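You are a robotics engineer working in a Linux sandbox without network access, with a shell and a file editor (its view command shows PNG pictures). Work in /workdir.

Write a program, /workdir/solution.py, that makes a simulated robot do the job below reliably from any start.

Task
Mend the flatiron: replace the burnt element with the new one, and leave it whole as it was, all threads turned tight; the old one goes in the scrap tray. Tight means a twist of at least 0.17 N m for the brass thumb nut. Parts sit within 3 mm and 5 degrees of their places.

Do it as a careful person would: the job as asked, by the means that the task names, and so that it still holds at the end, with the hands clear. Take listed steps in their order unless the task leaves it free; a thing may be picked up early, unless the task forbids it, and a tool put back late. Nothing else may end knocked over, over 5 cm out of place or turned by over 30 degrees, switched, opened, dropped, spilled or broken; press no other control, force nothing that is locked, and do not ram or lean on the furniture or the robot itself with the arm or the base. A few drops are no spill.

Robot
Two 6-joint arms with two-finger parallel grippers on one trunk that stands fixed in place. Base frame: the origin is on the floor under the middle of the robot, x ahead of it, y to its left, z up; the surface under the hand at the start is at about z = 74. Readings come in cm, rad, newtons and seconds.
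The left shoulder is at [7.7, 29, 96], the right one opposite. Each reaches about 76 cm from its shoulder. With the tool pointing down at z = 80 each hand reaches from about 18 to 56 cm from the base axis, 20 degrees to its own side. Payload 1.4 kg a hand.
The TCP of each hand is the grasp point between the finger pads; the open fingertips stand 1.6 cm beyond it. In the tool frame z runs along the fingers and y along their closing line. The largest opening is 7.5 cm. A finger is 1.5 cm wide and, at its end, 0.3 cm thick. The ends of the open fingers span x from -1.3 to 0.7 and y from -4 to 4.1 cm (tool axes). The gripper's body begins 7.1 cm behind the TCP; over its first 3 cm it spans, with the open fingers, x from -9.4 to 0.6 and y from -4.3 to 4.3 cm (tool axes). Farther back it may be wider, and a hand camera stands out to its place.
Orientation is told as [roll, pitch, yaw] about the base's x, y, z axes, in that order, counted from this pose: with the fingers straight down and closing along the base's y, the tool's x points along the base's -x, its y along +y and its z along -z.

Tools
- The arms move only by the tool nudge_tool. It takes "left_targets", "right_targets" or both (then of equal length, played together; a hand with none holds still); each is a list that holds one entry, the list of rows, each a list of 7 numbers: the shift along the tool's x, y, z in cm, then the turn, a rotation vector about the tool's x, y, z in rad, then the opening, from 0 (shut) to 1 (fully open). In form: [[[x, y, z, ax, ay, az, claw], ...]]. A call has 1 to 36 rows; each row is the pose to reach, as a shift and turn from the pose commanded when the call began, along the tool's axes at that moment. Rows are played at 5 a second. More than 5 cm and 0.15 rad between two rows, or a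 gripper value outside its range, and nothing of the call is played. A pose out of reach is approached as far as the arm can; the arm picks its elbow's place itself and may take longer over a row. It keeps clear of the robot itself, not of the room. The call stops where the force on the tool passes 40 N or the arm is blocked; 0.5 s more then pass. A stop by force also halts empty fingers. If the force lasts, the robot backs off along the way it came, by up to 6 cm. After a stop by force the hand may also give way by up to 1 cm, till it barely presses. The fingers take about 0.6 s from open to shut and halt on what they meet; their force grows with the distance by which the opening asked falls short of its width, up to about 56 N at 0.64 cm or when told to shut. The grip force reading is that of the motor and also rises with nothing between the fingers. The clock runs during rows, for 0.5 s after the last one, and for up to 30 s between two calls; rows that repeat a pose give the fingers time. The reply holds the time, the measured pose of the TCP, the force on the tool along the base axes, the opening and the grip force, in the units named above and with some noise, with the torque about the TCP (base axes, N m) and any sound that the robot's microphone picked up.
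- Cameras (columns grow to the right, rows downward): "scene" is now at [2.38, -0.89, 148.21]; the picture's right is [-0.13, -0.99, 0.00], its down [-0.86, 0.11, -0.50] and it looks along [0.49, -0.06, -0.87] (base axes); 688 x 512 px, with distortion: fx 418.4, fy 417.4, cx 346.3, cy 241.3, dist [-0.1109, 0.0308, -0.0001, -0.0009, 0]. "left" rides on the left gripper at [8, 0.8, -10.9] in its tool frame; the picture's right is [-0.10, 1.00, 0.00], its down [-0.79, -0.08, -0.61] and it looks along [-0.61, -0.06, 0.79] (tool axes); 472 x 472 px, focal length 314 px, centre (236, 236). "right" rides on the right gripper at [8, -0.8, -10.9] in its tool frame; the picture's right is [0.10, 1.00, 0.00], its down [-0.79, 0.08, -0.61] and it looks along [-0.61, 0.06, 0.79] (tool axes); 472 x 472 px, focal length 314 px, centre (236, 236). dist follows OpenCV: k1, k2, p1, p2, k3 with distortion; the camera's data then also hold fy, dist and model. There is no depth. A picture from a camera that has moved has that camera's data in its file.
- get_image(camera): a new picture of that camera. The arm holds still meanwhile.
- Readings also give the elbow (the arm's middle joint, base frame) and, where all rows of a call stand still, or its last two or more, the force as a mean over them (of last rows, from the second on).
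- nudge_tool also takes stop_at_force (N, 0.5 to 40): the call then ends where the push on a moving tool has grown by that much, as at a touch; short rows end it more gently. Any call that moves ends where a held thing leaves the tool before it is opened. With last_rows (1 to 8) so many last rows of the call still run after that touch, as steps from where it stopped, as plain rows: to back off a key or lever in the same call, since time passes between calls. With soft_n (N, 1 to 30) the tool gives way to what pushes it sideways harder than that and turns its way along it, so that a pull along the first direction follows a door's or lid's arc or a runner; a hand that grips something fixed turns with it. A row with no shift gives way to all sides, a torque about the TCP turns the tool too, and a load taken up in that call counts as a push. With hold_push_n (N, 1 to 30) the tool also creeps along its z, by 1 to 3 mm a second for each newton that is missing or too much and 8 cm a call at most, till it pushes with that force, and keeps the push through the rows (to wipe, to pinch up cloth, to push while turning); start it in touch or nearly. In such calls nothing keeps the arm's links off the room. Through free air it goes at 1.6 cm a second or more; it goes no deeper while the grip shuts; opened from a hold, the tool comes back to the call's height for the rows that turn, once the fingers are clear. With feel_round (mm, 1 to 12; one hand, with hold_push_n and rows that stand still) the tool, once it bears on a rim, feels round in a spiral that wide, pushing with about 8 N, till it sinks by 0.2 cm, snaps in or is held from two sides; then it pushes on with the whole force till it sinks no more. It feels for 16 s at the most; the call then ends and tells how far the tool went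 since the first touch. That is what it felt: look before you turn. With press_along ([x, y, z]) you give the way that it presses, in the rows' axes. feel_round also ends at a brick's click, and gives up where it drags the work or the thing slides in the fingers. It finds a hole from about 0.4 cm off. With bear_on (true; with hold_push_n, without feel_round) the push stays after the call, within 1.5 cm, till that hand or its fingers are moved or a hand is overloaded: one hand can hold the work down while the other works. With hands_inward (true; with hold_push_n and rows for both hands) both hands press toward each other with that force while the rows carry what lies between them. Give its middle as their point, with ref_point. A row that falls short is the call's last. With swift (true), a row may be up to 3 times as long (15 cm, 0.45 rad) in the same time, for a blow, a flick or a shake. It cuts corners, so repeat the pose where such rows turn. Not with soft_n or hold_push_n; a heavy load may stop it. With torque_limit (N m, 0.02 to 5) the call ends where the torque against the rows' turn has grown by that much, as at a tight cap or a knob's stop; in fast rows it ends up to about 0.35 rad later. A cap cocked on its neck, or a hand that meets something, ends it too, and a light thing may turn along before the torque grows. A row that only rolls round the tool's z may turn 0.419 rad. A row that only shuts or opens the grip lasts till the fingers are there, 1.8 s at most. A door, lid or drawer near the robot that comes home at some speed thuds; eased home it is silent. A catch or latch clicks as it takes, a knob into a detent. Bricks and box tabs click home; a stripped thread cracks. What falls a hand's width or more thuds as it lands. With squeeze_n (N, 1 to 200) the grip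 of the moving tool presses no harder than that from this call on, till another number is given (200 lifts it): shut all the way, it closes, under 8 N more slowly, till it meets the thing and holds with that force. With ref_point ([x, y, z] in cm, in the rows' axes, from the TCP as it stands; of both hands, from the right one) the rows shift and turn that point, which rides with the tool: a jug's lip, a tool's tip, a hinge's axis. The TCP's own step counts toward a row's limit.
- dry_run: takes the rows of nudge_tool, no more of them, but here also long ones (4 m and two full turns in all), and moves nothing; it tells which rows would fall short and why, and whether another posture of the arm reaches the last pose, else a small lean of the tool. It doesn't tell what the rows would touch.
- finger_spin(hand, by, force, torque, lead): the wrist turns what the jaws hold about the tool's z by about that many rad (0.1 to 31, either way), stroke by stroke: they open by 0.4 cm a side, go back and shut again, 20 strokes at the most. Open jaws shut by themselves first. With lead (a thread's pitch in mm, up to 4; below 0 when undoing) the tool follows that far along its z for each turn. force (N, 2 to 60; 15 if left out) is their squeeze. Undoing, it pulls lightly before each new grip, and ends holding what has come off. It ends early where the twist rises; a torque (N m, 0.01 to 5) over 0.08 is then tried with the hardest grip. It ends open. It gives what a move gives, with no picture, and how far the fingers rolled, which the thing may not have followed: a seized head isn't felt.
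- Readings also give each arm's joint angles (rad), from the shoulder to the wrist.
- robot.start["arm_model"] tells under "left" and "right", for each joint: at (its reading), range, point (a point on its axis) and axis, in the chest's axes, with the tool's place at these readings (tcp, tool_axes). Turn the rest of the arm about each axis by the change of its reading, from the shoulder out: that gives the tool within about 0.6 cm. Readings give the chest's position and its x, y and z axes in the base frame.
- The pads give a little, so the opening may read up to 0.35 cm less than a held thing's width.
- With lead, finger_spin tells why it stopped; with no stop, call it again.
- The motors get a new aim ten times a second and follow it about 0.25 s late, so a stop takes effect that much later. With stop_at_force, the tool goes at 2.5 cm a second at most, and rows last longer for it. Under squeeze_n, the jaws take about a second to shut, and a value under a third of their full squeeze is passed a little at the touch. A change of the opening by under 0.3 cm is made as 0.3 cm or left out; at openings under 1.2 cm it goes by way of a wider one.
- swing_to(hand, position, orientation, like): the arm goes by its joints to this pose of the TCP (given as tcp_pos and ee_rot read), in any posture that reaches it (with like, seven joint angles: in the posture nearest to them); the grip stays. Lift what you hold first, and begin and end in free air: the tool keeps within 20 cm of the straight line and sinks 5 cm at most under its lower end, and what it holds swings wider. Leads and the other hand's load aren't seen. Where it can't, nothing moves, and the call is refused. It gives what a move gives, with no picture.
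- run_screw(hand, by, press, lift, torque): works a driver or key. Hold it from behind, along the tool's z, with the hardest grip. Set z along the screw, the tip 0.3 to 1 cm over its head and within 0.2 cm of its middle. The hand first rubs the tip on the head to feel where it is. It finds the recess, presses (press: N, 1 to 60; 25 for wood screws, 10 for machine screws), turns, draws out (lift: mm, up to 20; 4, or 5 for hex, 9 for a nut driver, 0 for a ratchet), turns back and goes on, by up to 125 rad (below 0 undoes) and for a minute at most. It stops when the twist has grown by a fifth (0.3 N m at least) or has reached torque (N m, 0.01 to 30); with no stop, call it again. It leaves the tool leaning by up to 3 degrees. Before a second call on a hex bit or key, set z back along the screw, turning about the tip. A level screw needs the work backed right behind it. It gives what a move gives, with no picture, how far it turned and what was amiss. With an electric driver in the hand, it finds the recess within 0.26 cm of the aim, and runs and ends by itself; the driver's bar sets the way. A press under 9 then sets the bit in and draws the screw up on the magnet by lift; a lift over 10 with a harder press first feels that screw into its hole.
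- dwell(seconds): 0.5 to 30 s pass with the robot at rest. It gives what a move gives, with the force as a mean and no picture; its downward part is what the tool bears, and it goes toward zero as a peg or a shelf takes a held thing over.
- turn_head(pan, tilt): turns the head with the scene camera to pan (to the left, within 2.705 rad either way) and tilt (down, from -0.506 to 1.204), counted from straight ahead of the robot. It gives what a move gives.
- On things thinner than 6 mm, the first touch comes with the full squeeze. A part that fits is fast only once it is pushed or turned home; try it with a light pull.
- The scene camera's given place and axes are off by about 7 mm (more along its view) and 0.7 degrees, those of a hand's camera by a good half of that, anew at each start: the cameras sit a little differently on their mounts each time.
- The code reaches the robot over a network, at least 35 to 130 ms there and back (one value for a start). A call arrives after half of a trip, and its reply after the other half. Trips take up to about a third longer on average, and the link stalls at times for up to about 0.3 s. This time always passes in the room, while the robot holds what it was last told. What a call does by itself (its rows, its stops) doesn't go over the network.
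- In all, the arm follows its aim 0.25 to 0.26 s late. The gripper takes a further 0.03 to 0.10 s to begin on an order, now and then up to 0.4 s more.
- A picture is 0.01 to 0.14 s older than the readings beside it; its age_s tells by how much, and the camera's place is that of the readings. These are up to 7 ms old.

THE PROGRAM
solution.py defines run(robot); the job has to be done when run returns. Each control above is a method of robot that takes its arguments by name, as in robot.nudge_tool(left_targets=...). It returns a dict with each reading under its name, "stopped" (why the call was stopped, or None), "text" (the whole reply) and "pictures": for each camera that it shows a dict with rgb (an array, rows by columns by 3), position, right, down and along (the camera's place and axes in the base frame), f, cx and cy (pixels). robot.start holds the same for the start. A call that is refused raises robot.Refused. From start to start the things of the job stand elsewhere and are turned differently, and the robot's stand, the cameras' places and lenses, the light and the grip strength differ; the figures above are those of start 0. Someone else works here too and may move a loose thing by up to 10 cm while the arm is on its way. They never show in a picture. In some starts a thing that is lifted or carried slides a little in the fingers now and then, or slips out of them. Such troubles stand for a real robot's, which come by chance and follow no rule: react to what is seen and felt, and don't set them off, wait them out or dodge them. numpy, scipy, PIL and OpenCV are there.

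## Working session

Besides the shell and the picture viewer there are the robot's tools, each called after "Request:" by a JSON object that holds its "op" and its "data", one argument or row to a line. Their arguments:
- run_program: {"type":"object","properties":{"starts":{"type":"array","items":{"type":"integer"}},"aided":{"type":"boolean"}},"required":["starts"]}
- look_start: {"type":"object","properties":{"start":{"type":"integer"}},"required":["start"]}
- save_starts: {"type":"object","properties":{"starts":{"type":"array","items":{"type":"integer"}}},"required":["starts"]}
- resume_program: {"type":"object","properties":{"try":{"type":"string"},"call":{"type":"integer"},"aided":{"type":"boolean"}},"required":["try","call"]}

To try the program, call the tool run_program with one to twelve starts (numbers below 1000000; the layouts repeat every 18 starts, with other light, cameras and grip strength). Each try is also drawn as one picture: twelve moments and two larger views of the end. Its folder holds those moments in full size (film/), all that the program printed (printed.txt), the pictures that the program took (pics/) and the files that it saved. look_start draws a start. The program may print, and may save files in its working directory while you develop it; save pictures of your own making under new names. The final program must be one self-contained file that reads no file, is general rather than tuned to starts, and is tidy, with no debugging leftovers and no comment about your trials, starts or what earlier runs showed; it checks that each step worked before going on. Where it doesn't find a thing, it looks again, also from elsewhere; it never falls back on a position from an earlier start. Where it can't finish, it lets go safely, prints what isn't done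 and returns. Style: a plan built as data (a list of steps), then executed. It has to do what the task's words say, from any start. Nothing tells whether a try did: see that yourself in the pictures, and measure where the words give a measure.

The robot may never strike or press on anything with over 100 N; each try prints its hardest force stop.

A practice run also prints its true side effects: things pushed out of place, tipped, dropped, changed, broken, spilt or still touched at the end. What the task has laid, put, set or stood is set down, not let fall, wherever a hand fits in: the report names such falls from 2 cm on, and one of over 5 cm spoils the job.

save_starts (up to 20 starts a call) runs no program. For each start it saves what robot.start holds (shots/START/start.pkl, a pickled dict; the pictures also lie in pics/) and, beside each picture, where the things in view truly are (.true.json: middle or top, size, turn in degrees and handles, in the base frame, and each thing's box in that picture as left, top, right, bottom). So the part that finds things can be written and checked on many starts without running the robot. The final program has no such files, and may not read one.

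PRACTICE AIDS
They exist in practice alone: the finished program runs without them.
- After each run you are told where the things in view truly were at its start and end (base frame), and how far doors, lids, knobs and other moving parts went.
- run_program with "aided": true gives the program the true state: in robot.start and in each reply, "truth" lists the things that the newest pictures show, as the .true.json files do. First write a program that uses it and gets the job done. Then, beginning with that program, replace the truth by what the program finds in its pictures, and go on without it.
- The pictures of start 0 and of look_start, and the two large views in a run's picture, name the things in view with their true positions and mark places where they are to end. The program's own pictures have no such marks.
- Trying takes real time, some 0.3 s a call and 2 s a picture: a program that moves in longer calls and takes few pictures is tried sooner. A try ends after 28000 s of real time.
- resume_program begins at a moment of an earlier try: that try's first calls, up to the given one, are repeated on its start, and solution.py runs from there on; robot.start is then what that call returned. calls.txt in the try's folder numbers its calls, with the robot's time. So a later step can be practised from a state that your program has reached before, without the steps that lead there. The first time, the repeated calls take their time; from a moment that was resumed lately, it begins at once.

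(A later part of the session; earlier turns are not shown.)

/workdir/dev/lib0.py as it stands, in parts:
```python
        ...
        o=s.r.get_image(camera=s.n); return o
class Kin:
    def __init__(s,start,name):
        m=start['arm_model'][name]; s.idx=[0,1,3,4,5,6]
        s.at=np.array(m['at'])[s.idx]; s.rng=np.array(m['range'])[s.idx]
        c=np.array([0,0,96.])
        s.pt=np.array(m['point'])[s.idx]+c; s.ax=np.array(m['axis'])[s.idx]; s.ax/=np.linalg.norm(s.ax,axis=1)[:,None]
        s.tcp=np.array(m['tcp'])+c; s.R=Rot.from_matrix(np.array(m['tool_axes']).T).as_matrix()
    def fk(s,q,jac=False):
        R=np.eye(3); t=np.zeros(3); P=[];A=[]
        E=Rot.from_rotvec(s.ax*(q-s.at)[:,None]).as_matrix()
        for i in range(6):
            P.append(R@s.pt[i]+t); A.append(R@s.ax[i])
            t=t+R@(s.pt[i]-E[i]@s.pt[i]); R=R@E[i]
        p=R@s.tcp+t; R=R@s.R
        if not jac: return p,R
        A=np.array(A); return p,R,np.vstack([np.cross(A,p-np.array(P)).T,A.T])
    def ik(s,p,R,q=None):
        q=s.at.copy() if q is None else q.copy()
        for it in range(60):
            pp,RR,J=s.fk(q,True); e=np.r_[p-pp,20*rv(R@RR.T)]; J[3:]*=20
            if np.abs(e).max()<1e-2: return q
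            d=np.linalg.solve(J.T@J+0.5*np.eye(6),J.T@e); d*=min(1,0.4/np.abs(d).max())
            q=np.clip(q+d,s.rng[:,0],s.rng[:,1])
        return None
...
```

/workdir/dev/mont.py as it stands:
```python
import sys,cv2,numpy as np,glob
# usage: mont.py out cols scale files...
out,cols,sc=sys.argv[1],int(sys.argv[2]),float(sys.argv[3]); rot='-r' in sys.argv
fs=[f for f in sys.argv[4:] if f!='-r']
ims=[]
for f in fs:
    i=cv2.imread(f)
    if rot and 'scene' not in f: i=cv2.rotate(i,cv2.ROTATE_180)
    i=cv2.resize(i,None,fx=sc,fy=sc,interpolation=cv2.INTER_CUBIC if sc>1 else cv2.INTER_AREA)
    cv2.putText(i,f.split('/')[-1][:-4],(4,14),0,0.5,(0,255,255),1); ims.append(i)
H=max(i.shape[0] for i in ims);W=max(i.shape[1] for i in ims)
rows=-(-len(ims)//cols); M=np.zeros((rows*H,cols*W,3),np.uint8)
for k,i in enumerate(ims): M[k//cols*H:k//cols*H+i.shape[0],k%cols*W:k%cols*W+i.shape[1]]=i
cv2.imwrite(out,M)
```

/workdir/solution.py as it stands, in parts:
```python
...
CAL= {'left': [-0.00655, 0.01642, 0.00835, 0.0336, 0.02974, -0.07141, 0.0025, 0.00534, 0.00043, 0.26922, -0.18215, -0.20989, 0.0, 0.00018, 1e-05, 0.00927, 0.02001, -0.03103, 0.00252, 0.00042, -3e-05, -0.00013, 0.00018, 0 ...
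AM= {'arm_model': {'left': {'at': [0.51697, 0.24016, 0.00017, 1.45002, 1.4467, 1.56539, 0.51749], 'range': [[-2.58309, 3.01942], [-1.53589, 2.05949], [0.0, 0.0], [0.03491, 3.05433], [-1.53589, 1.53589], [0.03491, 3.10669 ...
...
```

```bash
cd /workdir; cat runs/005_start0/printed.txt | grep -v '^left'
```

```text
arr t 2.2 e [0.31 0.06 0.3 ] [ 0.11 -0.85  0.58] cmd [0. 0. 0.] dq [ 0.09 -0.48 -0.29 -0.1  -0.04 -0.49] F [-1.1  0.   0.5] tau [ 0.08  0.02  0.34  0.28 -0.03 -0.04] 
hold t 3.6 e [0.28 0.03 0.28] [ 0.11 -0.85  0.58] cmd [0. 0. 0.] dq [ 0.04 -0.51 -0.18 -0.17 -0.04 -0.54] F [0.7 0.8 0.7] tau [ 0.2  -0.26 -0.4  -0.14 -0.18  0.03] 
hold t 5.0 e [0.28 0.03 0.27] [ 0.11 -0.85  0.58] cmd [0. 0. 0.] dq [ 0.04 -0.5  -0.17 -0.19 -0.04 -0.54] F [ 1.  -1.2  0.3] tau [-0.39 -0.19 -0.39 -0.2   0.19 -0.01] 
dwell t 8.6 e [0.25 0.03 0.12] [ 0.03 -0.93  0.23] cmd [0. 0. 0.] dq [ 0.06 -0.45  0.17 -0.65  0.06 -0.17] F [-0.3  0.7  0.3] tau [ 0.2  -0.04  0.05  0.07 -0.14  0.02] 
corr t 9.4 e [ 0.02  0.1  -0.03] [ 0.12 -0.29  0.11] cmd [-0.25 -0.03 -0.12] dq [ 0.21 -0.59  0.41 -1.05 -0.03 -0.14] F [-0.6  0.3  0. ] tau [ 0.12  0.14  0.28  0.2  -0.06 -0.01] 
corr t 10.2 e [-0.08 -0.08 -0.1 ] [ 0.01  0.41 -0.17] cmd [-0.27 -0.13 -0.09] dq [ 0.04 -0.3   0.34 -0.86 -0.08 -0.14] F [ 0.3 -0.3 -0.2] tau [-0.1   0.01 -0.08 -0.08  0.1   0.  ] 
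corr t 10.9 e [-0.05 -0.03 -0.01] [ 0.01  0.41 -0.17] cmd [-0.19 -0.05  0.01] dq [-0.05 -0.06  0.09 -0.46 -0.12 -0.06] F [ 0.1 -0.2  0.2] tau [-0.03 -0.09 -0.1  -0.04  0.04 -0.03] 
corr t 11.8 e [ 0.01  0.02 -0.09] [ 0.08  0.08 -0.17] cmd [-0.14 -0.02  0.02] dq [-0.08  0.14  0.1  -0.59 -0.21  0.08] F [1.3 0.  0.1] tau [-0.11 -0.21 -0.52 -0.31  0.02  0.07] 
corr t 12.6 e [-0.02  0.02 -0.06] [ 0.08 -0.08  0.11] cmd [-0.15 -0.04  0.11] dq [-0.07  0.14  0.28 -0.86 -0.28 -0.02] F [ 0.2  0.2 -0.2] tau [ 0.03  0.02 -0.05 -0.06 -0.02  0.02] 
move t 13.4 e [0.04 0.12 0.02] [ 0.15 -0.73  0.12] cmd [0. 0. 0.] dq [ 0.18 -0.53  0.62 -0.83 -0.08  0.06] F [-1.7 -0.9  0.5] tau [-0.14  0.1   0.59  0.43  0.09 -0.09] 
corr t 14.2 e [ 0.15 -0.04 -0.01] [ 0.07 -0.49  0.06] cmd [-0.04 -0.12 -0.02] dq [ 0.07 -0.65  0.76 -1.35 -0.12 -0.11] F [ 0.3 -0.5  0.7] tau [-0.16 -0.28 -0.28 -0.1   0.07 -0.01] 
corr t 15.0 e [ 0.01 -0.06  0.03] [-0.08  0.33 -0.06] cmd [-0.19 -0.08 -0.01] dq [-0.02 -0.42  0.37 -0.86 -0.07 -0.14] F [0.9 0.6 0.1] tau [ 0.1  -0.15 -0.37 -0.21 -0.07  0.06] 
corr t 15.8 e [0.04 0.01 0.02] [-0.12  0.37  0.12] cmd [-0.2  -0.02 -0.04] dq [ 0.04 -0.05 -0.17 -0.3   0.02 -0.19] F [-0.2 -0.4  0.4] tau [-0.08 -0.05  0.04  0.09  0.03 -0.04] 
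corr t 16.6 e [-0.15  0.06 -0.17] [-0.08  0.24 -0.29] cmd [-0.24 -0.03 -0.06] dq [ 0.18  0.08  0.14 -0.5   0.07  0.24] F [ 0.2  0.9 -0.2] tau [ 0.22 -0.02 -0.11 -0.11 -0.16  0.05] 
corr t 17.4 e [-0.13 -0.04 -0.09] [0.21 0.2  0.23] cmd [-0.09 -0.09  0.11] dq [ 0.03  0.16  0.35 -0.61 -0.15 -0.14] F [ 0.1 -0.7  0.3] tau [-0.24 -0.09 -0.07 -0.    0.09  0.02] 
move t 18.2 e [ 0.15  0.14 -0.09] [ 0.07 -0.49  0.23] cmd [0. 0. 0.] dq [ 0.23  0.04  0.14 -0.67 -0.03  0.  ] F [ 0.9  0.3 -0.2] tau [ 0.03 -0.04 -0.29 -0.19 -0.    0.04] 
corr t 19.0 e [ 0.15 -0.07 -0.03] [ 0.16 -0.41 -0.23] cmd [-0.15 -0.14  0.09] dq [ 0.   -0.02  0.28 -1.17 -0.16  0.  ] F [ 0.3 -0.3 -0.7] tau [-0.09  0.13 -0.   -0.1   0.1  -0.01] 
corr t 19.8 e [-0.19 -0.01  0.06] [-0.16  0.41  0.06] cmd [-0.3  -0.07  0.12] dq [ 0.08 -0.11  0.26 -0.64 -0.04  0.02] F [-0.3 -0.1  1.1] tau [-0.02 -0.29 -0.12  0.06 -0.07 -0.  ] 
corr t 20.6 e [-0.06 -0.02  0.07] [-0.08  0.24  0.06] cmd [-0.11 -0.06  0.06] dq [ 0.09 -0.11  0.09 -0.22  0.02 -0.03] F [-1.5 -0.2 -0.1] tau [ 0.05  0.26  0.62  0.38  0.   -0.07] 
corr t 21.4 e [ 0.11 -0.02  0.05] [-0.   -0.32 -0.06] cmd [-0.05 -0.04 -0.01] dq [ 0.05 -0.25  0.11 -0.42  0.05 -0.01] F [-0.5  0.4 -0.9] tau [ 0.15  0.28  0.32  0.07 -0.06 -0.01] 
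corr t 22.2 e [ 0.01  0.01 -0.01] [-0.   -0.16  0.06] cmd [-0.16 -0.02 -0.06] dq [ 0.08 -0.35  0.25 -0.63  0.07 -0.04] F [-1.1  0.   0.5] tau [ 0.05  0.02  0.34  0.28 -0.   -0.02] 
move t 23.0 e [0.32 0.01 0.2 ] [ 0.07 -0.89 -0.05] cmd [0. 0. 0.] dq [-0.03 -0.44 -0.04 -0.41  0.01  0.02] F [0.4 0.3 0.5] tau [ 0.03 -0.19 -0.24 -0.08 -0.05  0.05] 
x+ t 23.8 e [0.31 0.01 0.21] [ 0.07 -0.89 -0.05] cmd [0.05 0.   0.  ] dq [-0.02 -0.56  0.11 -0.44  0.01  0.03] F [-0.4  0.7 -0.3] tau [ 0.2   0.17  0.23  0.11 -0.13  0.03] 
x+ t 24.6 e [0.25 0.01 0.13] [ 0.07 -0.65 -0.06] cmd [0.1 0.  0. ] dq [-0.02 -0.45  0.2  -0.41 -0.02  0.04] F [-0.4 -0.9  0.1] tau [-0.21  0.05  0.17  0.12  0.17 -0.06] 
x+ t 25.4 e [0.26 0.05 0.1 ] [ 0.07 -0.65 -0.06] cmd [0.15 0.   0.  ] dq [ 0.06 -0.47  0.33 -0.51 -0.02  0.12] F [ 0.1  0.3 -0.6] tau [ 0.07  0.15  0.07 -0.03 -0.02  0.02] 
x+ t 26.2 e [0.26 0.05 0.1 ] [ 0.07 -0.65 -0.06] cmd [0.2 0.  0. ] dq [ 0.07 -0.56  0.46 -0.55 -0.02  0.12] F [-0.5  0.4  1. ] tau [ 0.15 -0.21 -0.    0.13 -0.13 -0.01] 
x+ t 27.0 e [0.37 0.01 0.05] [ 0.07 -0.65 -0.17] cmd [0.25 0.   0.  ] dq [-0.02 -0.4   0.37 -0.62 -0.02  0.15] F [-0.1 -0.3 -0.3] tau [-0.08  0.09  0.09  0.01  0.03 -0.01] 
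x+ t 27.8 e [0.41 0.03 0.08] [ 0.07 -0.65 -0.17] cmd [0.3 0.  0. ] dq [ 0.01 -0.46  0.37 -0.56 -0.02  0.19] F [-0.6 -0.9  0.1] tau [-0.22  0.1   0.28  0.19  0.12 -0.05] 
x- t 28.7 e [0.41 0.03 0.08] [ 0.07 -0.65 -0.17] cmd [0.25 0.   0.  ] dq [ 0.01 -0.37  0.23 -0.52 -0.02  0.18] F [-0.2 -0.5  0.4] tau [-0.12 -0.07  0.03  0.07  0.1  -0.03] 
x- t 29.5 e [0.42 0.03 0.08] [ 0.03 -0.77 -0.17] cmd [0.2 0.  0. ] dq [ 0.03 -0.36  0.2  -0.61  0.04  0.2 ] F [-0.5 -0.4  0.2] tau [-0.04 -0.    0.14  0.1   0.04 -0.07] 
x- t 30.3 e [0.42 0.03 0.08] [-0.01 -0.73 -0.17] cmd [0.15 0.   0.  ] dq [ 0.04 -0.24  0.02 -0.51  0.07  0.21] F [ 0.3 -0.2  0.9] tau [-0.03 -0.26 -0.24 -0.02 -0.04 -0.04] 
x- t 31.1 e [0.41 0.04 0.07] [-0.01 -0.73 -0.17] cmd [0.1 0.  0. ] dq [ 0.05 -0.15 -0.08 -0.49  0.07  0.22] F [ 0.2  0.6 -0.3] tau [ 0.19  0.05 -0.04 -0.06 -0.08 -0.01] 
x- t 31.9 e [0.4  0.04 0.07] [-0.01 -0.73 -0.17] cmd [0.05 0.   0.  ] dq [ 0.04 -0.08 -0.19 -0.46  0.07  0.21] F [ 0.5 -0.3  0. ] tau [-0.06 -0.11 -0.23 -0.15  0.08 -0.04] 
x- t 32.7 e [ 0.25  0.05 -0.01] [ 0.07 -0.49 -0.06] cmd [0. 0. 0.] dq [ 0.03  0.06 -0.12 -0.43 -0.03  0.09] F [ 0.6  0.  -0.5] tau [-0.04  0.08 -0.12 -0.12  0.05  0.03] 
x- t 33.5 e [ 0.25  0.04 -0.01] [ 0.07 -0.49 -0.17] cmd [-0.05  0.    0.  ] dq [-0.    0.14 -0.23 -0.4  -0.03  0.17] F [1.5 0.5 0.1] tau [ 0.05 -0.28 -0.65 -0.39 -0.03  0.07] 
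x- t 34.3 e [ 0.14  0.01 -0.09] [ 0.03 -0.45 -0.17] cmd [-0.1  0.   0. ] dq [-0.03  0.17 -0.05 -0.57  0.    0.14] F [0.7 0.9 0.8] tau [ 0.23 -0.35 -0.46 -0.18 -0.16  0.03] 
slow t 36.4 e [0.37 0.03 0.23] [ 0.07 -0.89 -0.17] cmd [0. 0. 0.] dq [-0.01 -0.46 -0.12 -0.32  0.01  0.16] F [-0.2 -0.7  0.6] tau [-0.19 -0.09  0.04  0.11  0.08 -0.03] 
z- t 37.2 e [ 0.41 -0.05 -0.19] [ 0.07 -0.89 -0.23] cmd [ 0.   0.  -0.4] dq [-0.17 -0.38 -0.17 -0.34  0.01  0.06] F [ 0.6  0.7 -0.5] tau [ 0.11  0.02 -0.19 -0.16 -0.09  0.09] 
z- t 38.0 e [ 0.32  0.05 -0.63] [ 0.03 -0.77 -0.17] cmd [ 0.   0.  -0.8] dq [ 0.05 -0.36 -0.07 -0.34  0.04  0.22] F [-0.9 -0.6  0.4] tau [-0.12  0.08  0.35  0.25  0.06 -0.05] 
z- t 38.8 e [ 0.37  0.04 -1.02] [ 0.03 -0.77 -0.17] cmd [ 0.   0.  -1.2] dq [ 0.02 -0.3  -0.2  -0.26  0.04  0.19] F [0.9 0.2 0.4] tau [ 0.01 -0.28 -0.45 -0.21 -0.02  0.02] 
z- t 39.6 e [ 0.37 -0.01 -1.43] [ 0.11 -0.77 -0.23] cmd [ 0.   0.  -1.6] dq [-0.12 -0.3  -0.16 -0.32 -0.05  0.11] F [ 0.5  0.3 -0.3] tau [ 0.05  0.01 -0.15 -0.1  -0.02  0.03] 
z- t 40.4 e [ 0.38  0.01 -1.46] [ 0.11 -0.85 -0.17] cmd [ 0.  0. -2.] dq [-0.07 -0.97 -0.27  0.38 -0.04  0.1 ] F [-0.5 -1.   4.6] tau [-0.25 -1.1  -0.4   0.27  0.02 -0.05] 
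z- t 41.2 e [ 0.38  0.01 -1.48] [ 0.11 -0.85 -0.17] cmd [ 0.   0.  -2.4] dq [-0.07 -1.63 -0.43  1.19 -0.04  0.1 ] F [-1.2 -0.5  6.8] tau [-0.06 -1.57 -0.44  0.47 -0.17 -0.06] 
z- t 42.1 e [ 0.35  0.02 -1.55] [ 0.11 -0.85 -0.17] cmd [ 0.   0.  -2.8] dq [-0.05 -2.24 -0.48  1.87 -0.04  0.12] F [-0.9 -1.4 10.7] tau [-0.37 -2.64 -1.08  0.53 -0.15 -0.04] 
z- t 42.9 e [ 0.35  0.03 -1.56] [ 0.35 -0.78 -0.06] cmd [ 0.   0.  -3.2] dq [-0.16 -2.84 -0.71  2.75 -0.29 -0.1 ] F [-1.3 -2.  11.9] tau [-0.47 -2.85 -1.03  0.69 -0.11 -0.11] 
z- t 43.7 e [ 0.35  0.04 -1.59] [ 0.48 -0.66 -0.06] cmd [ 0.   0.  -3.6] dq [-0.21 -3.38 -0.98  3.67 -0.42 -0.15] F [-2.2 -2.  17.3] tau [-0.43 -4.11 -1.41  1.06 -0.31 -0.13] 
dwell t 47.3 e [ 0.35  0.04 -1.59] [ 0.56 -0.58 -0.06] cmd [ 0.   0.  -3.6] dq [-0.25 -3.32 -1.06  3.76 -0.51 -0.19] F [-3.1 -1.8 16.8] tau [-0.32 -3.76 -0.92  1.3  -0.35 -0.15] 
up t 49.5 e [ 0.02  0.08 -0.17] [ 0.48 -0.09  0.06] cmd [0. 0. 0.] dq [-0.11  0.28  0.16 -0.57 -0.48 -0.16] F [ 0.4 -0.4 -0.6] tau [-0.12  0.07 -0.08 -0.12  0.09 -0.01] 
clock: 51.6
right_tcp_pos: [34.4, -24.22, 76.55]
right_ee_rot: [0.017, 0.0, -0.801]
right_contact_force: [0.2, -0.9, -0.1]
right_wrist_torque: [-0.02, 0.01, -0.04]
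right_finger_gap: 0.0
right_gripper_force: 42.2
right_joint angles: [0.077, 0.487, 0.0, 2.161, 0.48, 1.56, 0.88]
right_elbow: [20.29, -28.89, 119.29]
right joints allow a turn about the tool's z of: [1.047, -3.142]
chest position: [-0.0, -0.01, 96.0]
chest axes: [[1.0, 0.0, 0.0], [0.0, 1.0, 0.0], [0.0, 0.0, 1.0]]
head pan, tilt: [-0.126, 1.052]
stopped in row 8 (right hand): the force on the tool changed by as much as was asked; the commanded pose now lies on the row's line, as far along as the tool got
touch t 51.6 e [ 0.4   0.08 -1.45] [ 0.68 -0.7  -0.06] cmd [ 0.  0. -4.] dq [-0.25 -4.23 -1.3   4.79 -0.62 -0.18] F [ 0.2 -0.9 -0.1] tau [-0.31  0.01 -0.03 -0.02  0.17  0.02] stopped in row 8 (right hand): the force on the tool changed by as much as was asked; the commanded pose now lies on the row's line, as far along as the tool got
up3 t 52.5 e [0.14 0.07 1.31] [ 0.4  -0.41 -0.06] cmd [ 0.  0. -1.] dq [-0.09 -3.63 -1.42  4.61 -0.37 -0.03] F [ 0.4 -0.5 -0.6] tau [-0.14  0.09 -0.06 -0.11  0.11 -0.02] 
```

```bash
cd /workdir
cat > dev/lib1.py <<'E'
import numpy as np, cv2, pickle, time, os
from scipy.spatial.transform import Rotation as Rot
np.set_printoptions(precision=2, suppress=True, linewidth=200)
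R0=np.diag([-1.,1.,-1.])
def rpy2R(r): return Rot.from_euler('xyz',r).as_matrix()@R0
def rv(R): return Rot.from_matrix(R).as_rotvec()
def ex(v): return Rot.from_rotvec(v).as_matrix()
def down(yaw=0,pitch=0,roll=0): return rpy2R([roll,pitch,yaw])
def Rz(a): return ex([0,0,a])
V=lambda *a: np.array(a,float)
E
python3 - <<'E' >> dev/lib1.py
s=open('/workdir/dev/lib0.py').read(); print(s[s.index('class Kin'):])
import pickle
c=pickle.load(open('/workdir/dev/cal_004_start0.pkl','rb')); print('CAL=',{k:[round(float(x),5) for x in v] for k,v in c.items()})
st=pickle.load(open('/workdir/shots/0/start.pkl','rb')); print('AM=',{'arm_model':st['arm_model']})
E
cat >> dev/lib1.py <<'E'
REC=[]
class Arm:
    def __init__(s,robot,name):
        s.r=robot; s.n=name; s.k=Kin(AM,name); y=np.array(CAL[name]); s.y=y
        s.off=y[:6]+y[12:18]*V(0,9,5.4,0,0,0); s.shift=V(.59,-.745,.81)
        s.read(robot.start); s.sync(); s.claw=min(1.,s.gap/7.5)
    def sync(s): s.cp=s.p.copy(); s.cR=s.R.copy(); s.cr=(s.rp.copy(),s.rR.copy())
    def read(s,o):
        s.o=o; n=s.n
        s.rp=np.array(o[n+'_tcp_pos'],float); s.rR=rpy2R(o[n+'_ee_rot']); s.gap=o[n+'_finger_gap']
        s.F=np.array(o[n+'_contact_force']); s.q=np.array(o[n+'_joint angles'])[s.k.idx]; s.T=np.array(o[n+'_wrist_torque'])
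        p0,Ra=s.k.fk(s.q); p1,Rb=s.k.fk(s.q+s.off); s.C=Rb@Ra.T; s.c=p1+s.shift-s.C@p0
        s.p=s.C@s.rp+s.c; s.R=s.C@s.rR
    def toread(s,p,R,q):
        q=q.copy()
        for it in range(40):
            pp,RR,J=s.k.fk(q+s.off,True); e=np.r_[p-s.shift-pp,20*rv(R@RR.T)]; J[3:]*=20
            if np.abs(e).max()<1e-3: break
            d=np.linalg.solve(J.T@J+0.1*np.eye(6),J.T@e); q=np.clip(q+d*min(1,0.4/np.abs(d).max()),s.k.rng[:,0]+[.03,.03,.25,.03,.03,.05],s.k.rng[:,1]-.05)
        else: raise RuntimeError(f'out of reach {p} {q}')
        return q
    def log(s,tag=''):
        print(tag,s.n[0],'t',s.o['clock'],'p',s.p,'err',s.p-s.cp,np.degrees(rv(s.R@s.cR.T)).round(1),'F',s.F,'T',s.T,'gap',s.gap,'gf',s.o[s.n+'_gripper_force'],s.extra())
    def extra(s):
        return [l for l in s.o['text'].split('\n') if not l.startswith(('clock','left_','right_','chest','head','right joints','left joints'))] or ''
    def path(s,poses,claw=None,tag=None,**kw):
        if claw is not None: s.claw=claw
        rows=[]; q=s.q
        for p,R in poses:
            q=s.toread(p,R,q); a,B=s.k.fk(q)
            rows.append([*map(float,s.cr[1].T@(a-s.cr[0])),*map(float,rv(s.cr[1].T@B)),float(s.claw)])
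        o=s.r.nudge_tool(**{s.n+'_targets':[rows]},**kw)
        s.cp=np.array(p); s.cR=R; s.cr=(a,B); s.read(o)
        if tag or s.extra(): s.log(tag)
        if o['stopped'] or 'hold_push_n' in kw or 'soft_n' in kw: s.sync()
        return o
    def go(s,p=None,R=None,claw=None,step=3.,rstep=0.12,hold=0,tag=None,**kw):
        p=s.cp.copy() if p is None else np.array(p,float); R=s.cR.copy() if R is None else R
        d=p-s.cp; w=rv(R@s.cR.T)
        n=min(max(1,int(np.ceil(max(np.linalg.norm(d)/step,np.linalg.norm(w)/rstep)))),36-hold)
        return s.path([(s.cp+d*k/n,ex(w*k/n)@s.cR) for k in list(range(1,n+1))+[n]*hold],claw,tag,**kw)
    def settle(s,p,R,tol=.06,tag=None):
        for k in range(12):
            if np.linalg.norm(s.p-p)<tol*(1+k/8) and np.linalg.norm(rv(R@s.R.T))<.008: break
            s.go(s.cp+.7*(p-s.p),ex(.7*rv(R@s.R.T))@s.cR)
        if tag: s.log(f'{tag} {k}')
    def at(s,p,R,tag=None,**kw): s.go(p,R,**kw); s.settle(np.array(p,float),R,tag=tag)
    def pic(s,tag=''):
        o=s.r.get_image(camera=s.n); P=o['pictures'][s.n]
        Rc=s.C@np.array([P['right'],P['down'],P['along']]).T; tc=s.C@P['position']+s.c+s.R@s.y[9:12]; Rc=s.R@ex(s.y[6:9])@s.R.T@Rc
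        REC.append(dict(tag=tag,arm=s.n,rgb=P['rgb'],Rc=Rc,tc=tc,p=s.p,R=s.R,q=s.q,gap=s.gap,truth=o.get('truth')))
        cv2.imwrite(f'v{len(REC):02d}_{tag}.png',P['rgb'][...,::-1]); pickle.dump(REC,open('rec.pkl','wb')); return o
def truth(o,*names):
    for t in o['truth']:
        if any(n in t['name'] for n in names): print('   T',t['name'],t.get('centre'),t['size'],t['yaw'],t.get('tilt'),t.get('foot_top_z'))
IR=np.radians(-91.7); IC=V(40.78,-5.12,0)
def iron(x,y,z): return IC+Rz(IR)@V(x,y,z)
E
cat > dev/e5.py <<'E'
def run(robot):
    L=Arm(robot,'left'); A=Arm(robot,'right')
    L.go([25,35,100])
    for x,park in ((3.7,V(24,-12,0)),(-5.7,V(24,-6,0))):
        R=down(0.3); p=iron(x,0,87.5)
        A.at(p+[0,0,3],R,claw=.55); A.pic('above'); A.at(p,R,'atnut',step=1); A.pic('atnut')
        o=A.go(claw=0,squeeze_n=20,tag='grip'); A.pic('grip'); truth(o,'nut','sole')
        for k in range(5):
            o=robot.finger_spin(hand='right',by=-31,force=30,lead=-1.0); A.read(o); A.log('spin'); A.sync(); truth(o,'nut','sole')
            if 'off' in ''.join(A.extra()): break
        A.pic('spun')
        A.go(claw=0,tag='grip'); o=A.go(A.cp+[0,0,3],step=.5,tag='lift'); A.pic('lifted'); truth(o,'nut','sole')
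        A.go(park+[0,0,90],R); A.at(park+[0,0,78],R); o=A.go(park+[0,0,75.5],step=.3,stop_at_force=3,tag='down'); truth(o,'nut')
        A.go(claw=.55); o=A.go(park+[0,0,91]); truth(o,'nut')
    A.at(iron(-1,0,90),down(.3)); A.pic('handle')
E
cat dev/lib1.py dev/e5.py > solution.py
```

```text
(no output)
```

Request:
{"op": "run_program", "data": {
  "starts": [0],
  "aided": true
}}

```text
start 0: the program crashed; ended at 374 s after 27 calls; force stops 0; side effects: none; picture: runs/006_start0/film.png
truly, at the start (base frame, cm): soleplate middle [40.8, -5.1, 80.9], turned -92.0 degrees; new element middle [43.9, -39.2, 76.6], turned -91.0 degrees; chrome cover middle [40.8, -5.1, 78.0], turned -92.0 degrees; red heat knob middle [40.8, -4.1, 80.9], turned -92.0 degrees; black iron handle middle [40.8, -3.9, 82.9], turned -92.0 degrees; brass thumb nut middle [40.9, 0.6, 86.3], turned -92.0 degrees; brass thumb nut middle [40.7, -8.8, 86.3], turned -92.0 degrees; scrap top [43.5, 20.1, 75.3], turned -91.0 degrees; iron repair board middle [34.2, -8.8, 74.8], turned -91.0 degrees; scrap tray middle [43.5, 20.1, 76.3], turned -91.0 degrees; iron leaflet middle [59.9, -9.1, 87.3], turned -91.0 degrees
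truly, at the end (base frame, cm): soleplate middle [40.9, -5.2, 80.9], turned -91.0 degrees; new element middle [43.9, -39.2, 76.6], turned -91.0 degrees; chrome cover middle [40.9, -5.2, 78.0], turned -91.0 degrees; red heat knob middle [41.0, -4.3, 80.9], turned -91.0 degrees; black iron handle middle [40.9, -4.1, 82.9], turned -91.0 degrees; brass thumb nut middle [41.0, 0.4, 86.3], turned -91.0 degrees; brass thumb nut middle [24.3, -11.6, 75.7], turned 90.0 degrees; scrap top [43.5, 20.1, 75.3], turned -91.0 degrees; iron repair board middle [34.2, -8.8, 74.8], turned -91.0 degrees; scrap tray middle [43.5, 20.1, 76.3], turned -91.0 degrees; iron leaflet middle [59.9, -9.1, 87.3], turned -91.0 degrees
ngers rolled: -12.566', 'strokes: 5']
   T soleplate [40.9, -5.2, 80.9] [20.4, 10.8, 12.0] -91.0 0 [74.9, 86.9]
   T brass thumb nut [41.0, 0.4, 86.3] [2.5, 2.5, 1.6] -91.0 0 [85.5, 87.1]
   T brass thumb nut [40.8, -9.0, 86.9] [2.5, 2.5, 1.6] -161.0 0 [86.1, 87.7]
grip r t 361.1 p [40.88 -9.1  87.25] err [-0.03  0.01 -0.03] [-0.2  0.   0. ] F [-0.7 -0.5  0.3] T [0.   0.   0.04] gap 2.39 gf 15.7 
lift r t 362.9 p [40.91 -9.08 89.75] err [-0.    0.03 -0.53] [-0.3  0.2  0.1] F [ 1.1 -0.4 -0.2] T [-0.02  0.    0.04] gap 2.39 gf 16.6 
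   T soleplate [40.9, -5.2, 80.9] [20.4, 10.8, 12.0] -91.0 0 [74.9, 86.9]
   T brass thumb nut [41.0, 0.4, 86.3] [2.5, 2.5, 1.6] -91.0 0 [85.5, 87.1]
   T brass thumb nut [40.8, -9.0, 89.3] [2.5, 2.5, 1.6] -159.0 0 [88.5, 90.1]
down r t 371.9 p [ 23.99 -11.91  76.88] err [-0.01  0.09  1.38] [ 0.3 -0.3  0. ] F [-0.7 -0.1 -0.6] T [-0.01 -0.01 -0.01] gap 2.39 gf 16.6 ["stopped in row 6 (right hand): the force on the tool changed by as much as was asked; the commanded pose now lies on the row's line, as far along as the tool got"]
   T brass thumb nut [41.0, 0.4, 86.3] [2.5, 2.5, 1.6] -91.0 0 [85.5, 87.1]
   T brass thumb nut [24.3, -11.5, 76.1] [2.5, 2.5, 1.6] 91.0 3 [75.2, 77.0]
   T brass thumb nut [41.0, 0.4, 86.3] [2.5, 2.5, 1.6] -91.0 0 [85.5, 87.1]
   T brass thumb nut [24.3, -11.6, 75.7] [2.5, 2.5, 1.6] 90.0 0 [74.9, 76.5]
Traceback (most recent call last):
  File "solution.py", line 104, in run
    A.at(p+[0,0,3],R,claw=.55); A.pic('above'); A.at(p,R,'atnut',step=1); A.pic('atnut')
    ~~~~^^^^^^^^^^^^^^^^^^^^^^
  File "solution.py", line 88, in at
    def at(s,p,R,tag=None,**kw): s.go(p,R,**kw); s.settle(np.array(p,float),R,tag=tag)
                                 ~~~~^^^^^^^^^^
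  File "solution.py", line 82, in go
    return s.path([(s.cp+d*k/n,ex(w*k/n)@s.cR) for k in list(range(1,n+1))+[n]*hold],claw,tag,**kw)
           ~~~~~~^^^^^^^^^^^^^^^^^^^^^^^^^^^^^^^^^^^^^^^^^^^^^^^^^^^^^^^^^^^^^^^^^^^^^^^^^^^^^^^^^^
  File "solution.py", line 71, in path
    q=s.toread(p,R,q); a,B=s.k.fk(q)
  File "solution.py", line 61, in toread
    else: raise RuntimeError(f'out of reach {p} {q}')
          ^^^^^^^^^^^^^^^^^^^^^^^^^^^^^^^^^^^^^^^^^^^
RuntimeError: out of reach [40.95  0.58 90.5 ] [0.67 1.2  0.28 1.49 1.55 0.4 ]
```

```bash
cd /workdir; d=$(ls -d runs/* | tail -1); cat $d/printed.txt; python3 dev/mont.py view/m.png 4 1 -r $d/v*.png
```

```text
atnut 2 r t 8.4 p [40.61 -8.8  87.49] err [ 0.04 -0.03  0.18] [-0.1 -0.4  0.3] F [-0.5 -1.   0.1] T [-0.02 -0.04 -0.02] gap 4.1 gf 0.0 
grip r t 10.8 p [40.62 -8.96 87.36] err [ 0.05 -0.18  0.05] [-0.  -0.1 -0.1] F [1.3 0.6 0.9] T [-0.05 -0.05 -0.05] gap 2.38 gf 16.8 
   T soleplate [40.8, -5.1, 80.9] [20.4, 10.8, 12.0] -92.0 0 [74.9, 86.9]
   T brass thumb nut [40.9, 0.6, 86.3] [2.5, 2.5, 1.6] -92.0 0 [85.5, 87.1]
   T brass thumb nut [40.7, -8.8, 86.3] [2.5, 2.5, 1.6] -92.0 0 [85.5, 87.1]
spin r t 76.7 p [40.63 -8.85 87.16] err [ 0.06 -0.07 -0.14] [  1.7   0.5 107.3] F [ 0.  -0.1  0. ] T [0.   0.04 0.01] gap 5.76 gf 0.0 ['fingers rolled: -11.345', 'strokes: 5']
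   T soleplate [40.8, -5.1, 80.9] [20.4, 10.8, 12.0] -92.0 0 [74.9, 86.9]
   T brass thumb nut [41.0, 0.5, 86.3] [2.5, 2.5, 1.6] -92.0 0 [85.5, 87.1]
   T brass thumb nut [40.7, -8.9, 86.5] [2.5, 2.5, 1.6] -163.0 0 [85.7, 87.3]
spin r t 145.5 p [40.69 -8.97 87.12] err [ 0.05 -0.12 -0.04] [0.4 0.9 8.7] F [-0.7  0.6 -0.1] T [ 0.01 -0.02  0.01] gap 3.76 gf 0.0 ['fingers rolled: -12.741', 'strokes: 5']
   T soleplate [40.8, -5.1, 80.9] [20.4, 10.8, 12.0] -92.0 0 [74.9, 86.9]
   T brass thumb nut [41.0, 0.5, 86.3] [2.5, 2.5, 1.6] -92.0 0 [85.5, 87.1]
   T brass thumb nut [40.7, -8.9, 86.7] [2.5, 2.5, 1.6] -153.0 0 [85.9, 87.5]
spin r t 210.9 p [40.53 -8.86 87.17] err [-0.15  0.1   0.05] [-0.3  0.6 -2.1] F [0.3 0.6 0.4] T [ 0.02  0.   -0.03] gap 3.74 gf 0.0 ['fingers rolled: -12.566', 'strokes: 5']
   T soleplate [40.8, -5.2, 80.9] [20.4, 10.8, 12.0] -92.0 0 [74.9, 86.9]
   T brass thumb nut [41.0, 0.4, 86.3] [2.5, 2.5, 1.6] -92.0 0 [85.5, 87.1]
   T brass thumb nut [40.7, -9.0, 86.9] [2.5, 2.5, 1.6] -155.0 0 [86.1, 87.7]
spin r t 288.8 p [40.54 -8.66 87.45] err [0.01 0.2  0.28] [ 0.  1. -2.] F [-0.3  0.1 -0.2] T [0.   0.04 0.02] gap 5.75 gf 0.1 ['fingers rolled: -12.566', 'strokes: 5']
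   T soleplate [40.9, -5.2, 80.9] [20.4, 10.8, 12.0] -92.0 0 [74.9, 86.9]
   T brass thumb nut [41.0, 0.4, 86.3] [2.5, 2.5, 1.6] -91.0 0 [85.5, 87.1]
   T brass thumb nut [40.7, -9.0, 86.9] [2.5, 2.5, 1.6] -156.0 0 [86.1, 87.7]
spin r t 359.4 p [40.91 -9.11 87.28] err [ 0.37 -0.45 -0.17] [-0.3  1.1 -2.3] F [0.4 0.  0.3] T [-0.03  0.01  0.01] gap 3.66 gf 0.1 ['fingers rolled: -12.566', 'strokes: 5']
   T soleplate [40.9, -5.2, 80.9] [20.4, 10.8, 12.0] -91.0 0 [74.9, 86.9]
   T brass thumb nut [41.0, 0.4, 86.3] [2.5, 2.5, 1.6] -91.0 0 [85.5, 87.1]
   T brass thumb nut [40.8, -9.0, 86.9] [2.5, 2.5, 1.6] -161.0 0 [86.1, 87.7]
grip r t 361.1 p [40.88 -9.1  87.25] err [-0.03  0.01 -0.03] [-0.2  0.   0. ] F [-0.7 -0.5  0.3] T [0.   0.   0.04] gap 2.39 gf 15.7 
lift r t 362.9 p [40.91 -9.08 89.75] err [-0.    0.03 -0.53] [-0.3  0.2  0.1] F [ 1.1 -0.4 -0.2] T [-0.02  0.    0.04] gap 2.39 gf 16.6 
   T soleplate [40.9, -5.2, 80.9] [20.4, 10.8, 12.0] -91.0 0 [74.9, 86.9]
   T brass thumb nut [41.0, 0.4, 86.3] [2.5, 2.5, 1.6] -91.0 0 [85.5, 87.1]
   T brass thumb nut [40.8, -9.0, 89.3] [2.5, 2.5, 1.6] -159.0 0 [88.5, 90.1]
down r t 371.9 p [ 23.99 -11.91  76.88] err [-0.01  0.09  1.38] [ 0.3 -0.3  0. ] F [-0.7 -0.1 -0.6] T [-0.01 -0.01 -0.01] gap 2.39 gf 16.6 ["stopped in row 6 (right hand): the force on the tool changed by as much as was asked; the commanded pose now lies on the row's line, as far along as the tool got"]
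   T brass thumb nut [41.0, 0.4, 86.3] [2.5, 2.5, 1.6] -91.0 0 [85.5, 87.1]
   T brass thumb nut [24.3, -11.5, 76.1] [2.5, 2.5, 1.6] 91.0 3 [75.2, 77.0]
   T brass thumb nut [41.0, 0.4, 86.3] [2.5, 2.5, 1.6] -91.0 0 [85.5, 87.1]
   T brass thumb nut [24.3, -11.6, 75.7] [2.5, 2.5, 1.6] 90.0 0 [74.9, 76.5]
Traceback (most recent call last):
  File "solution.py", line 104, in run
    A.at(p+[0,0,3],R,claw=.55); A.pic('above'); A.at(p,R,'atnut',step=1); A.pic('atnut')
    ~~~~^^^^^^^^^^^^^^^^^^^^^^
  File "solution.py", line 88, in at
    def at(s,p,R,tag=None,**kw): s.go(p,R,**kw); s.settle(np.array(p,float),R,tag=tag)
                                 ~~~~^^^^^^^^^^
  File "solution.py", line 82, in go
    return s.path([(s.cp+d*k/n,ex(w*k/n)@s.cR) for k in list(range(1,n+1))+[n]*hold],claw,tag,**kw)
           ~~~~~~^^^^^^^^^^^^^^^^^^^^^^^^^^^^^^^^^^^^^^^^^^^^^^^^^^^^^^^^^^^^^^^^^^^^^^^^^^^^^^^^^^
  File "solution.py", line 71, in path
    q=s.toread(p,R,q); a,B=s.k.fk(q)
  File "solution.py", line 61, in toread
    else: raise RuntimeError(f'out of reach {p} {q}')
          ^^^^^^^^^^^^^^^^^^^^^^^^^^^^^^^^^^^^^^^^^^^
RuntimeError: out of reach [40.95  0.58 90.5 ] [0.67 1.2  0.28 1.49 1.55 0.4 ]
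```

View /workdir/view/m.png

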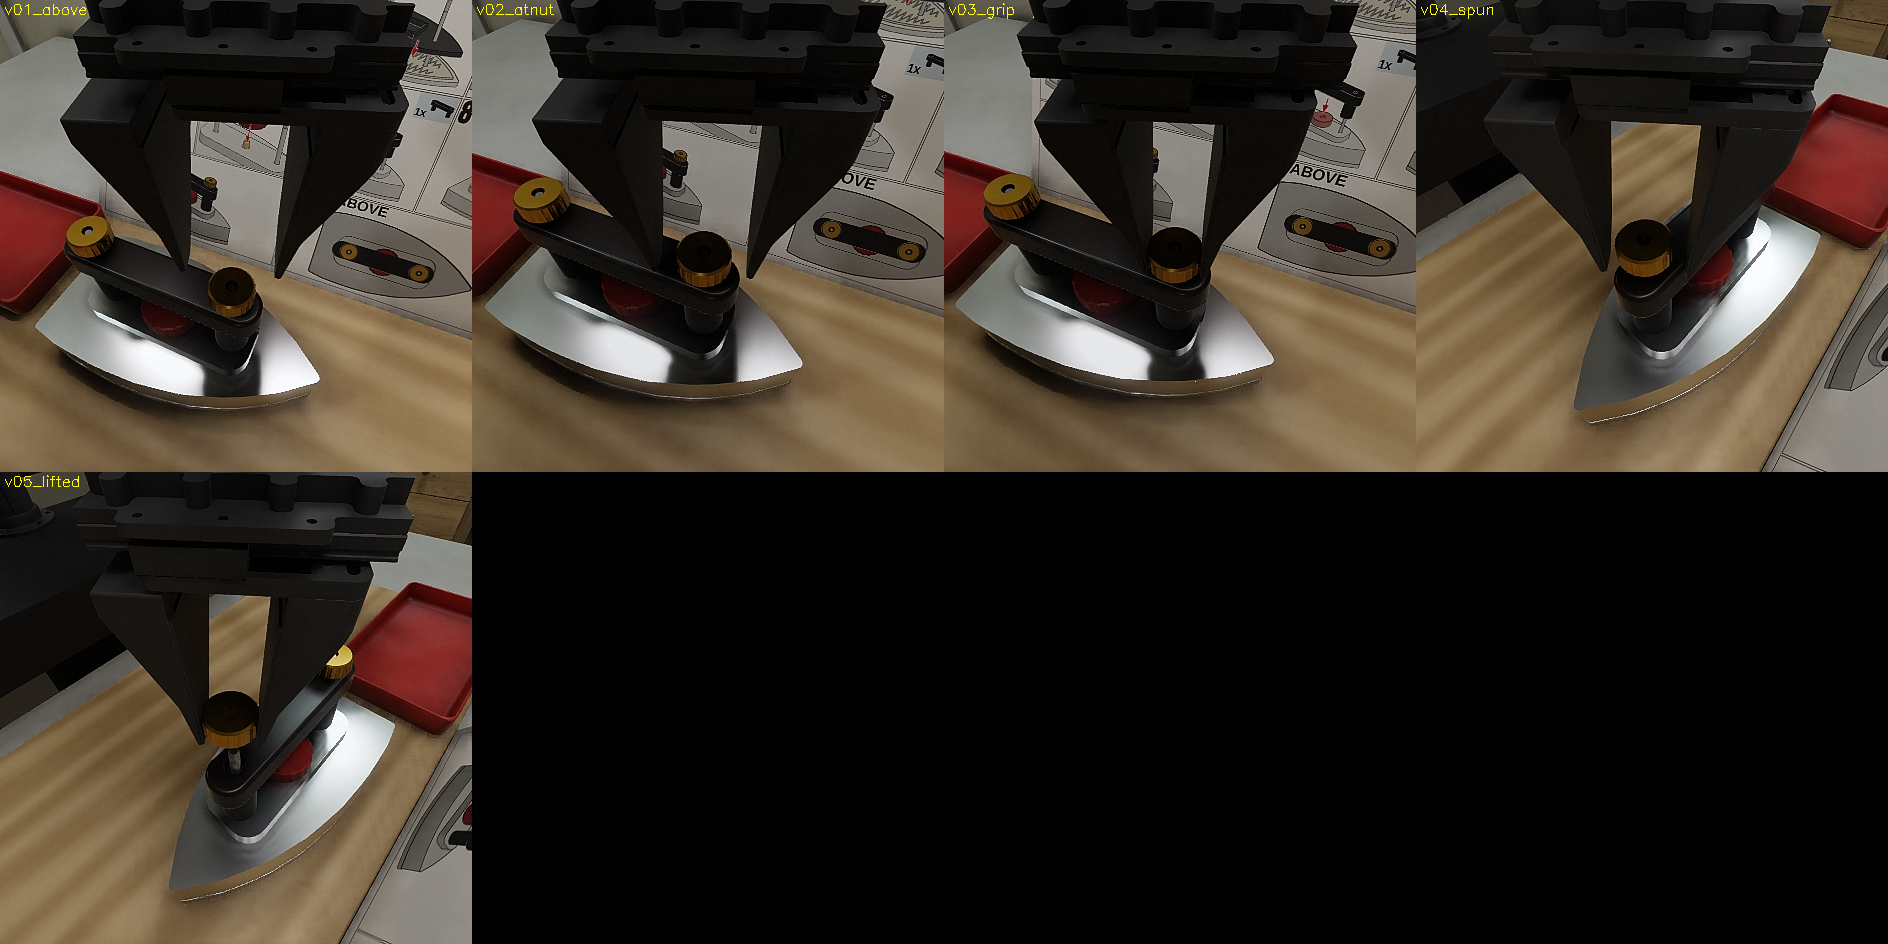

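```bash
cd /workdir
for d in runs/*; do echo $d; ls -l --time-style=full-iso $d $d/pics | awk '{print $7,$9}' | grep -E '^[0-9]' | sort | sed -n '1p;$p'; done; cat runs/006_start0/calls.txt | tr '\n' ';'
```

```text
runs/002_start0
00:00:00.000000000 000_left.json
10:19:27.426517348 film
runs/003_start0
00:00:00.000000000 000_left.json
10:26:22.662532524 film
runs/004_start0
00:00:00.000000000 000_left.json
10:33:53.654549008 film
runs/004_start2
00:00:00.000000000 000_left.json
10:33:44.966548690 film
runs/005_start0
00:00:00.000000000 000_left.json
10:44:22.210571981 film
runs/006_start0
00:00:00.000000000 000_left.json
11:03:01.666612896 film
1 2.2 s nudge_tool;2 4.0 s nudge_tool;3 4.8 s nudge_tool;4 5.5 s nudge_tool;5 5.6 s get_image;6 6.8 s nudge_tool;7 7.6 s nudge_tool;8 8.4 s nudge_tool;9 8.5 s get_image;10 10.8 s nudge_tool;11 10.9 s get_image;12 76.7 s finger_spin;13 145.5 s finger_spin;14 210.9 s finger_spin;15 288.8 s finger_spin;16 359.4 s finger_spin;17 359.5 s get_image;18 361.1 s nudge_tool;19 362.9 s nudge_tool;20 363.1 s get_image;21 366.9 s nudge_tool;22 368.3 s nudge_tool;23 369.1 s nudge_tool;24 370.0 s nudge_tool;25 371.9 s nudge_tool;26 372.9 s nudge_tool;27 374.4 s nudge_tool;
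```

```bash
cd /workdir; sed -i "s/print(tag,s.n\[0\],'t',s.o\['clock'\]/print(tag,s.n[0],'t',s.o['clock'],int(time.time()-T0)/; s/^REC=\[\]/REC=[]; T0=time.time()/" dev/lib1.py
cat >> dev/lib1.py <<'E'
def stroke(A,p,y0,y1,dz,w=.5,rate=.36,tag=None):
    n=int(np.ceil(abs(y1-y0)/rate))
    A.go(claw=0)
    o=A.path([(p+[0,0,dz*k/n],down(y0+(y1-y0)*k/n)) for k in range(1,n+1)],swift=True,tag=tag)
    A.go(claw=w)
    A.path([(p+[0,0,dz],down(y1+(y0-y1)*k/n)) for k in range(1,n+1)],swift=True)
    return o
E
cat > dev/e6.py <<'E'
def run(robot):
    global IC,IR
    L=Arm(robot,'left'); A=Arm(robot,'right')
    L.go([25,35,100])
    R=down(IR+np.pi); p=iron(-1,0,85.3)
    A.go(iron(0,0,90),R,claw=.6); A.pic('above'); A.at(p,R,'at',step=1); A.pic('at')
    o=A.go(claw=0,squeeze_n=40,tag='grip'); truth(o,'sole'); A.pic('grip')
    for k in range(4): o=A.go(A.cp+[0,0,.7],tag='lift'); truth(o,'sole')
    o=A.go(A.cp+[-2,-13,0],step=1,tag='carry'); truth(o,'sole')
    o=A.go(A.cp+[0,0,-2.8],step=.5,tag='set'); truth(o,'sole')
    IC=IC+(A.p-p)*[1,1,0]; print('IC',IC)
    A.go(claw=.6,squeeze_n=20); A.go(A.cp+[0,0,5])
    for x,park in ((3.7,V(26,-12,0)),(-5.7,V(26,-6,0))):
        y0,y1=-1.3,2.0
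        R=down(y0); p=iron(x,0,87.4)
        A.go(p+[0,0,3],R,claw=.5); A.at(p,R,'atnut',step=1); A.pic('atnut')
        for k in range(13):
            o=stroke(A,p,y0,y1,.05,tag='stroke'); p=p+[0,0,.05]; truth(o,'nut','sole')
        A.go(claw=0,tag='grip'); o=A.go(A.cp+[0,0,3],step=.5,tag='lift'); A.pic('lifted'); truth(o,'nut','sole')
        R=down(1.57); A.go(park+[0,0,90],R); A.at(park+[0,0,78],R); o=A.go(park+[0,0,76.5],step=.3,tag='down'); truth(o,'nut')
        A.go(claw=.55); o=A.go(park+[0,0,91]); truth(o,'nut')
    A.at(iron(-1,0,90),down(IR+np.pi)); A.pic('handle')
E
cat dev/lib1.py dev/e6.py > solution.py
```

```text
(no output)
```

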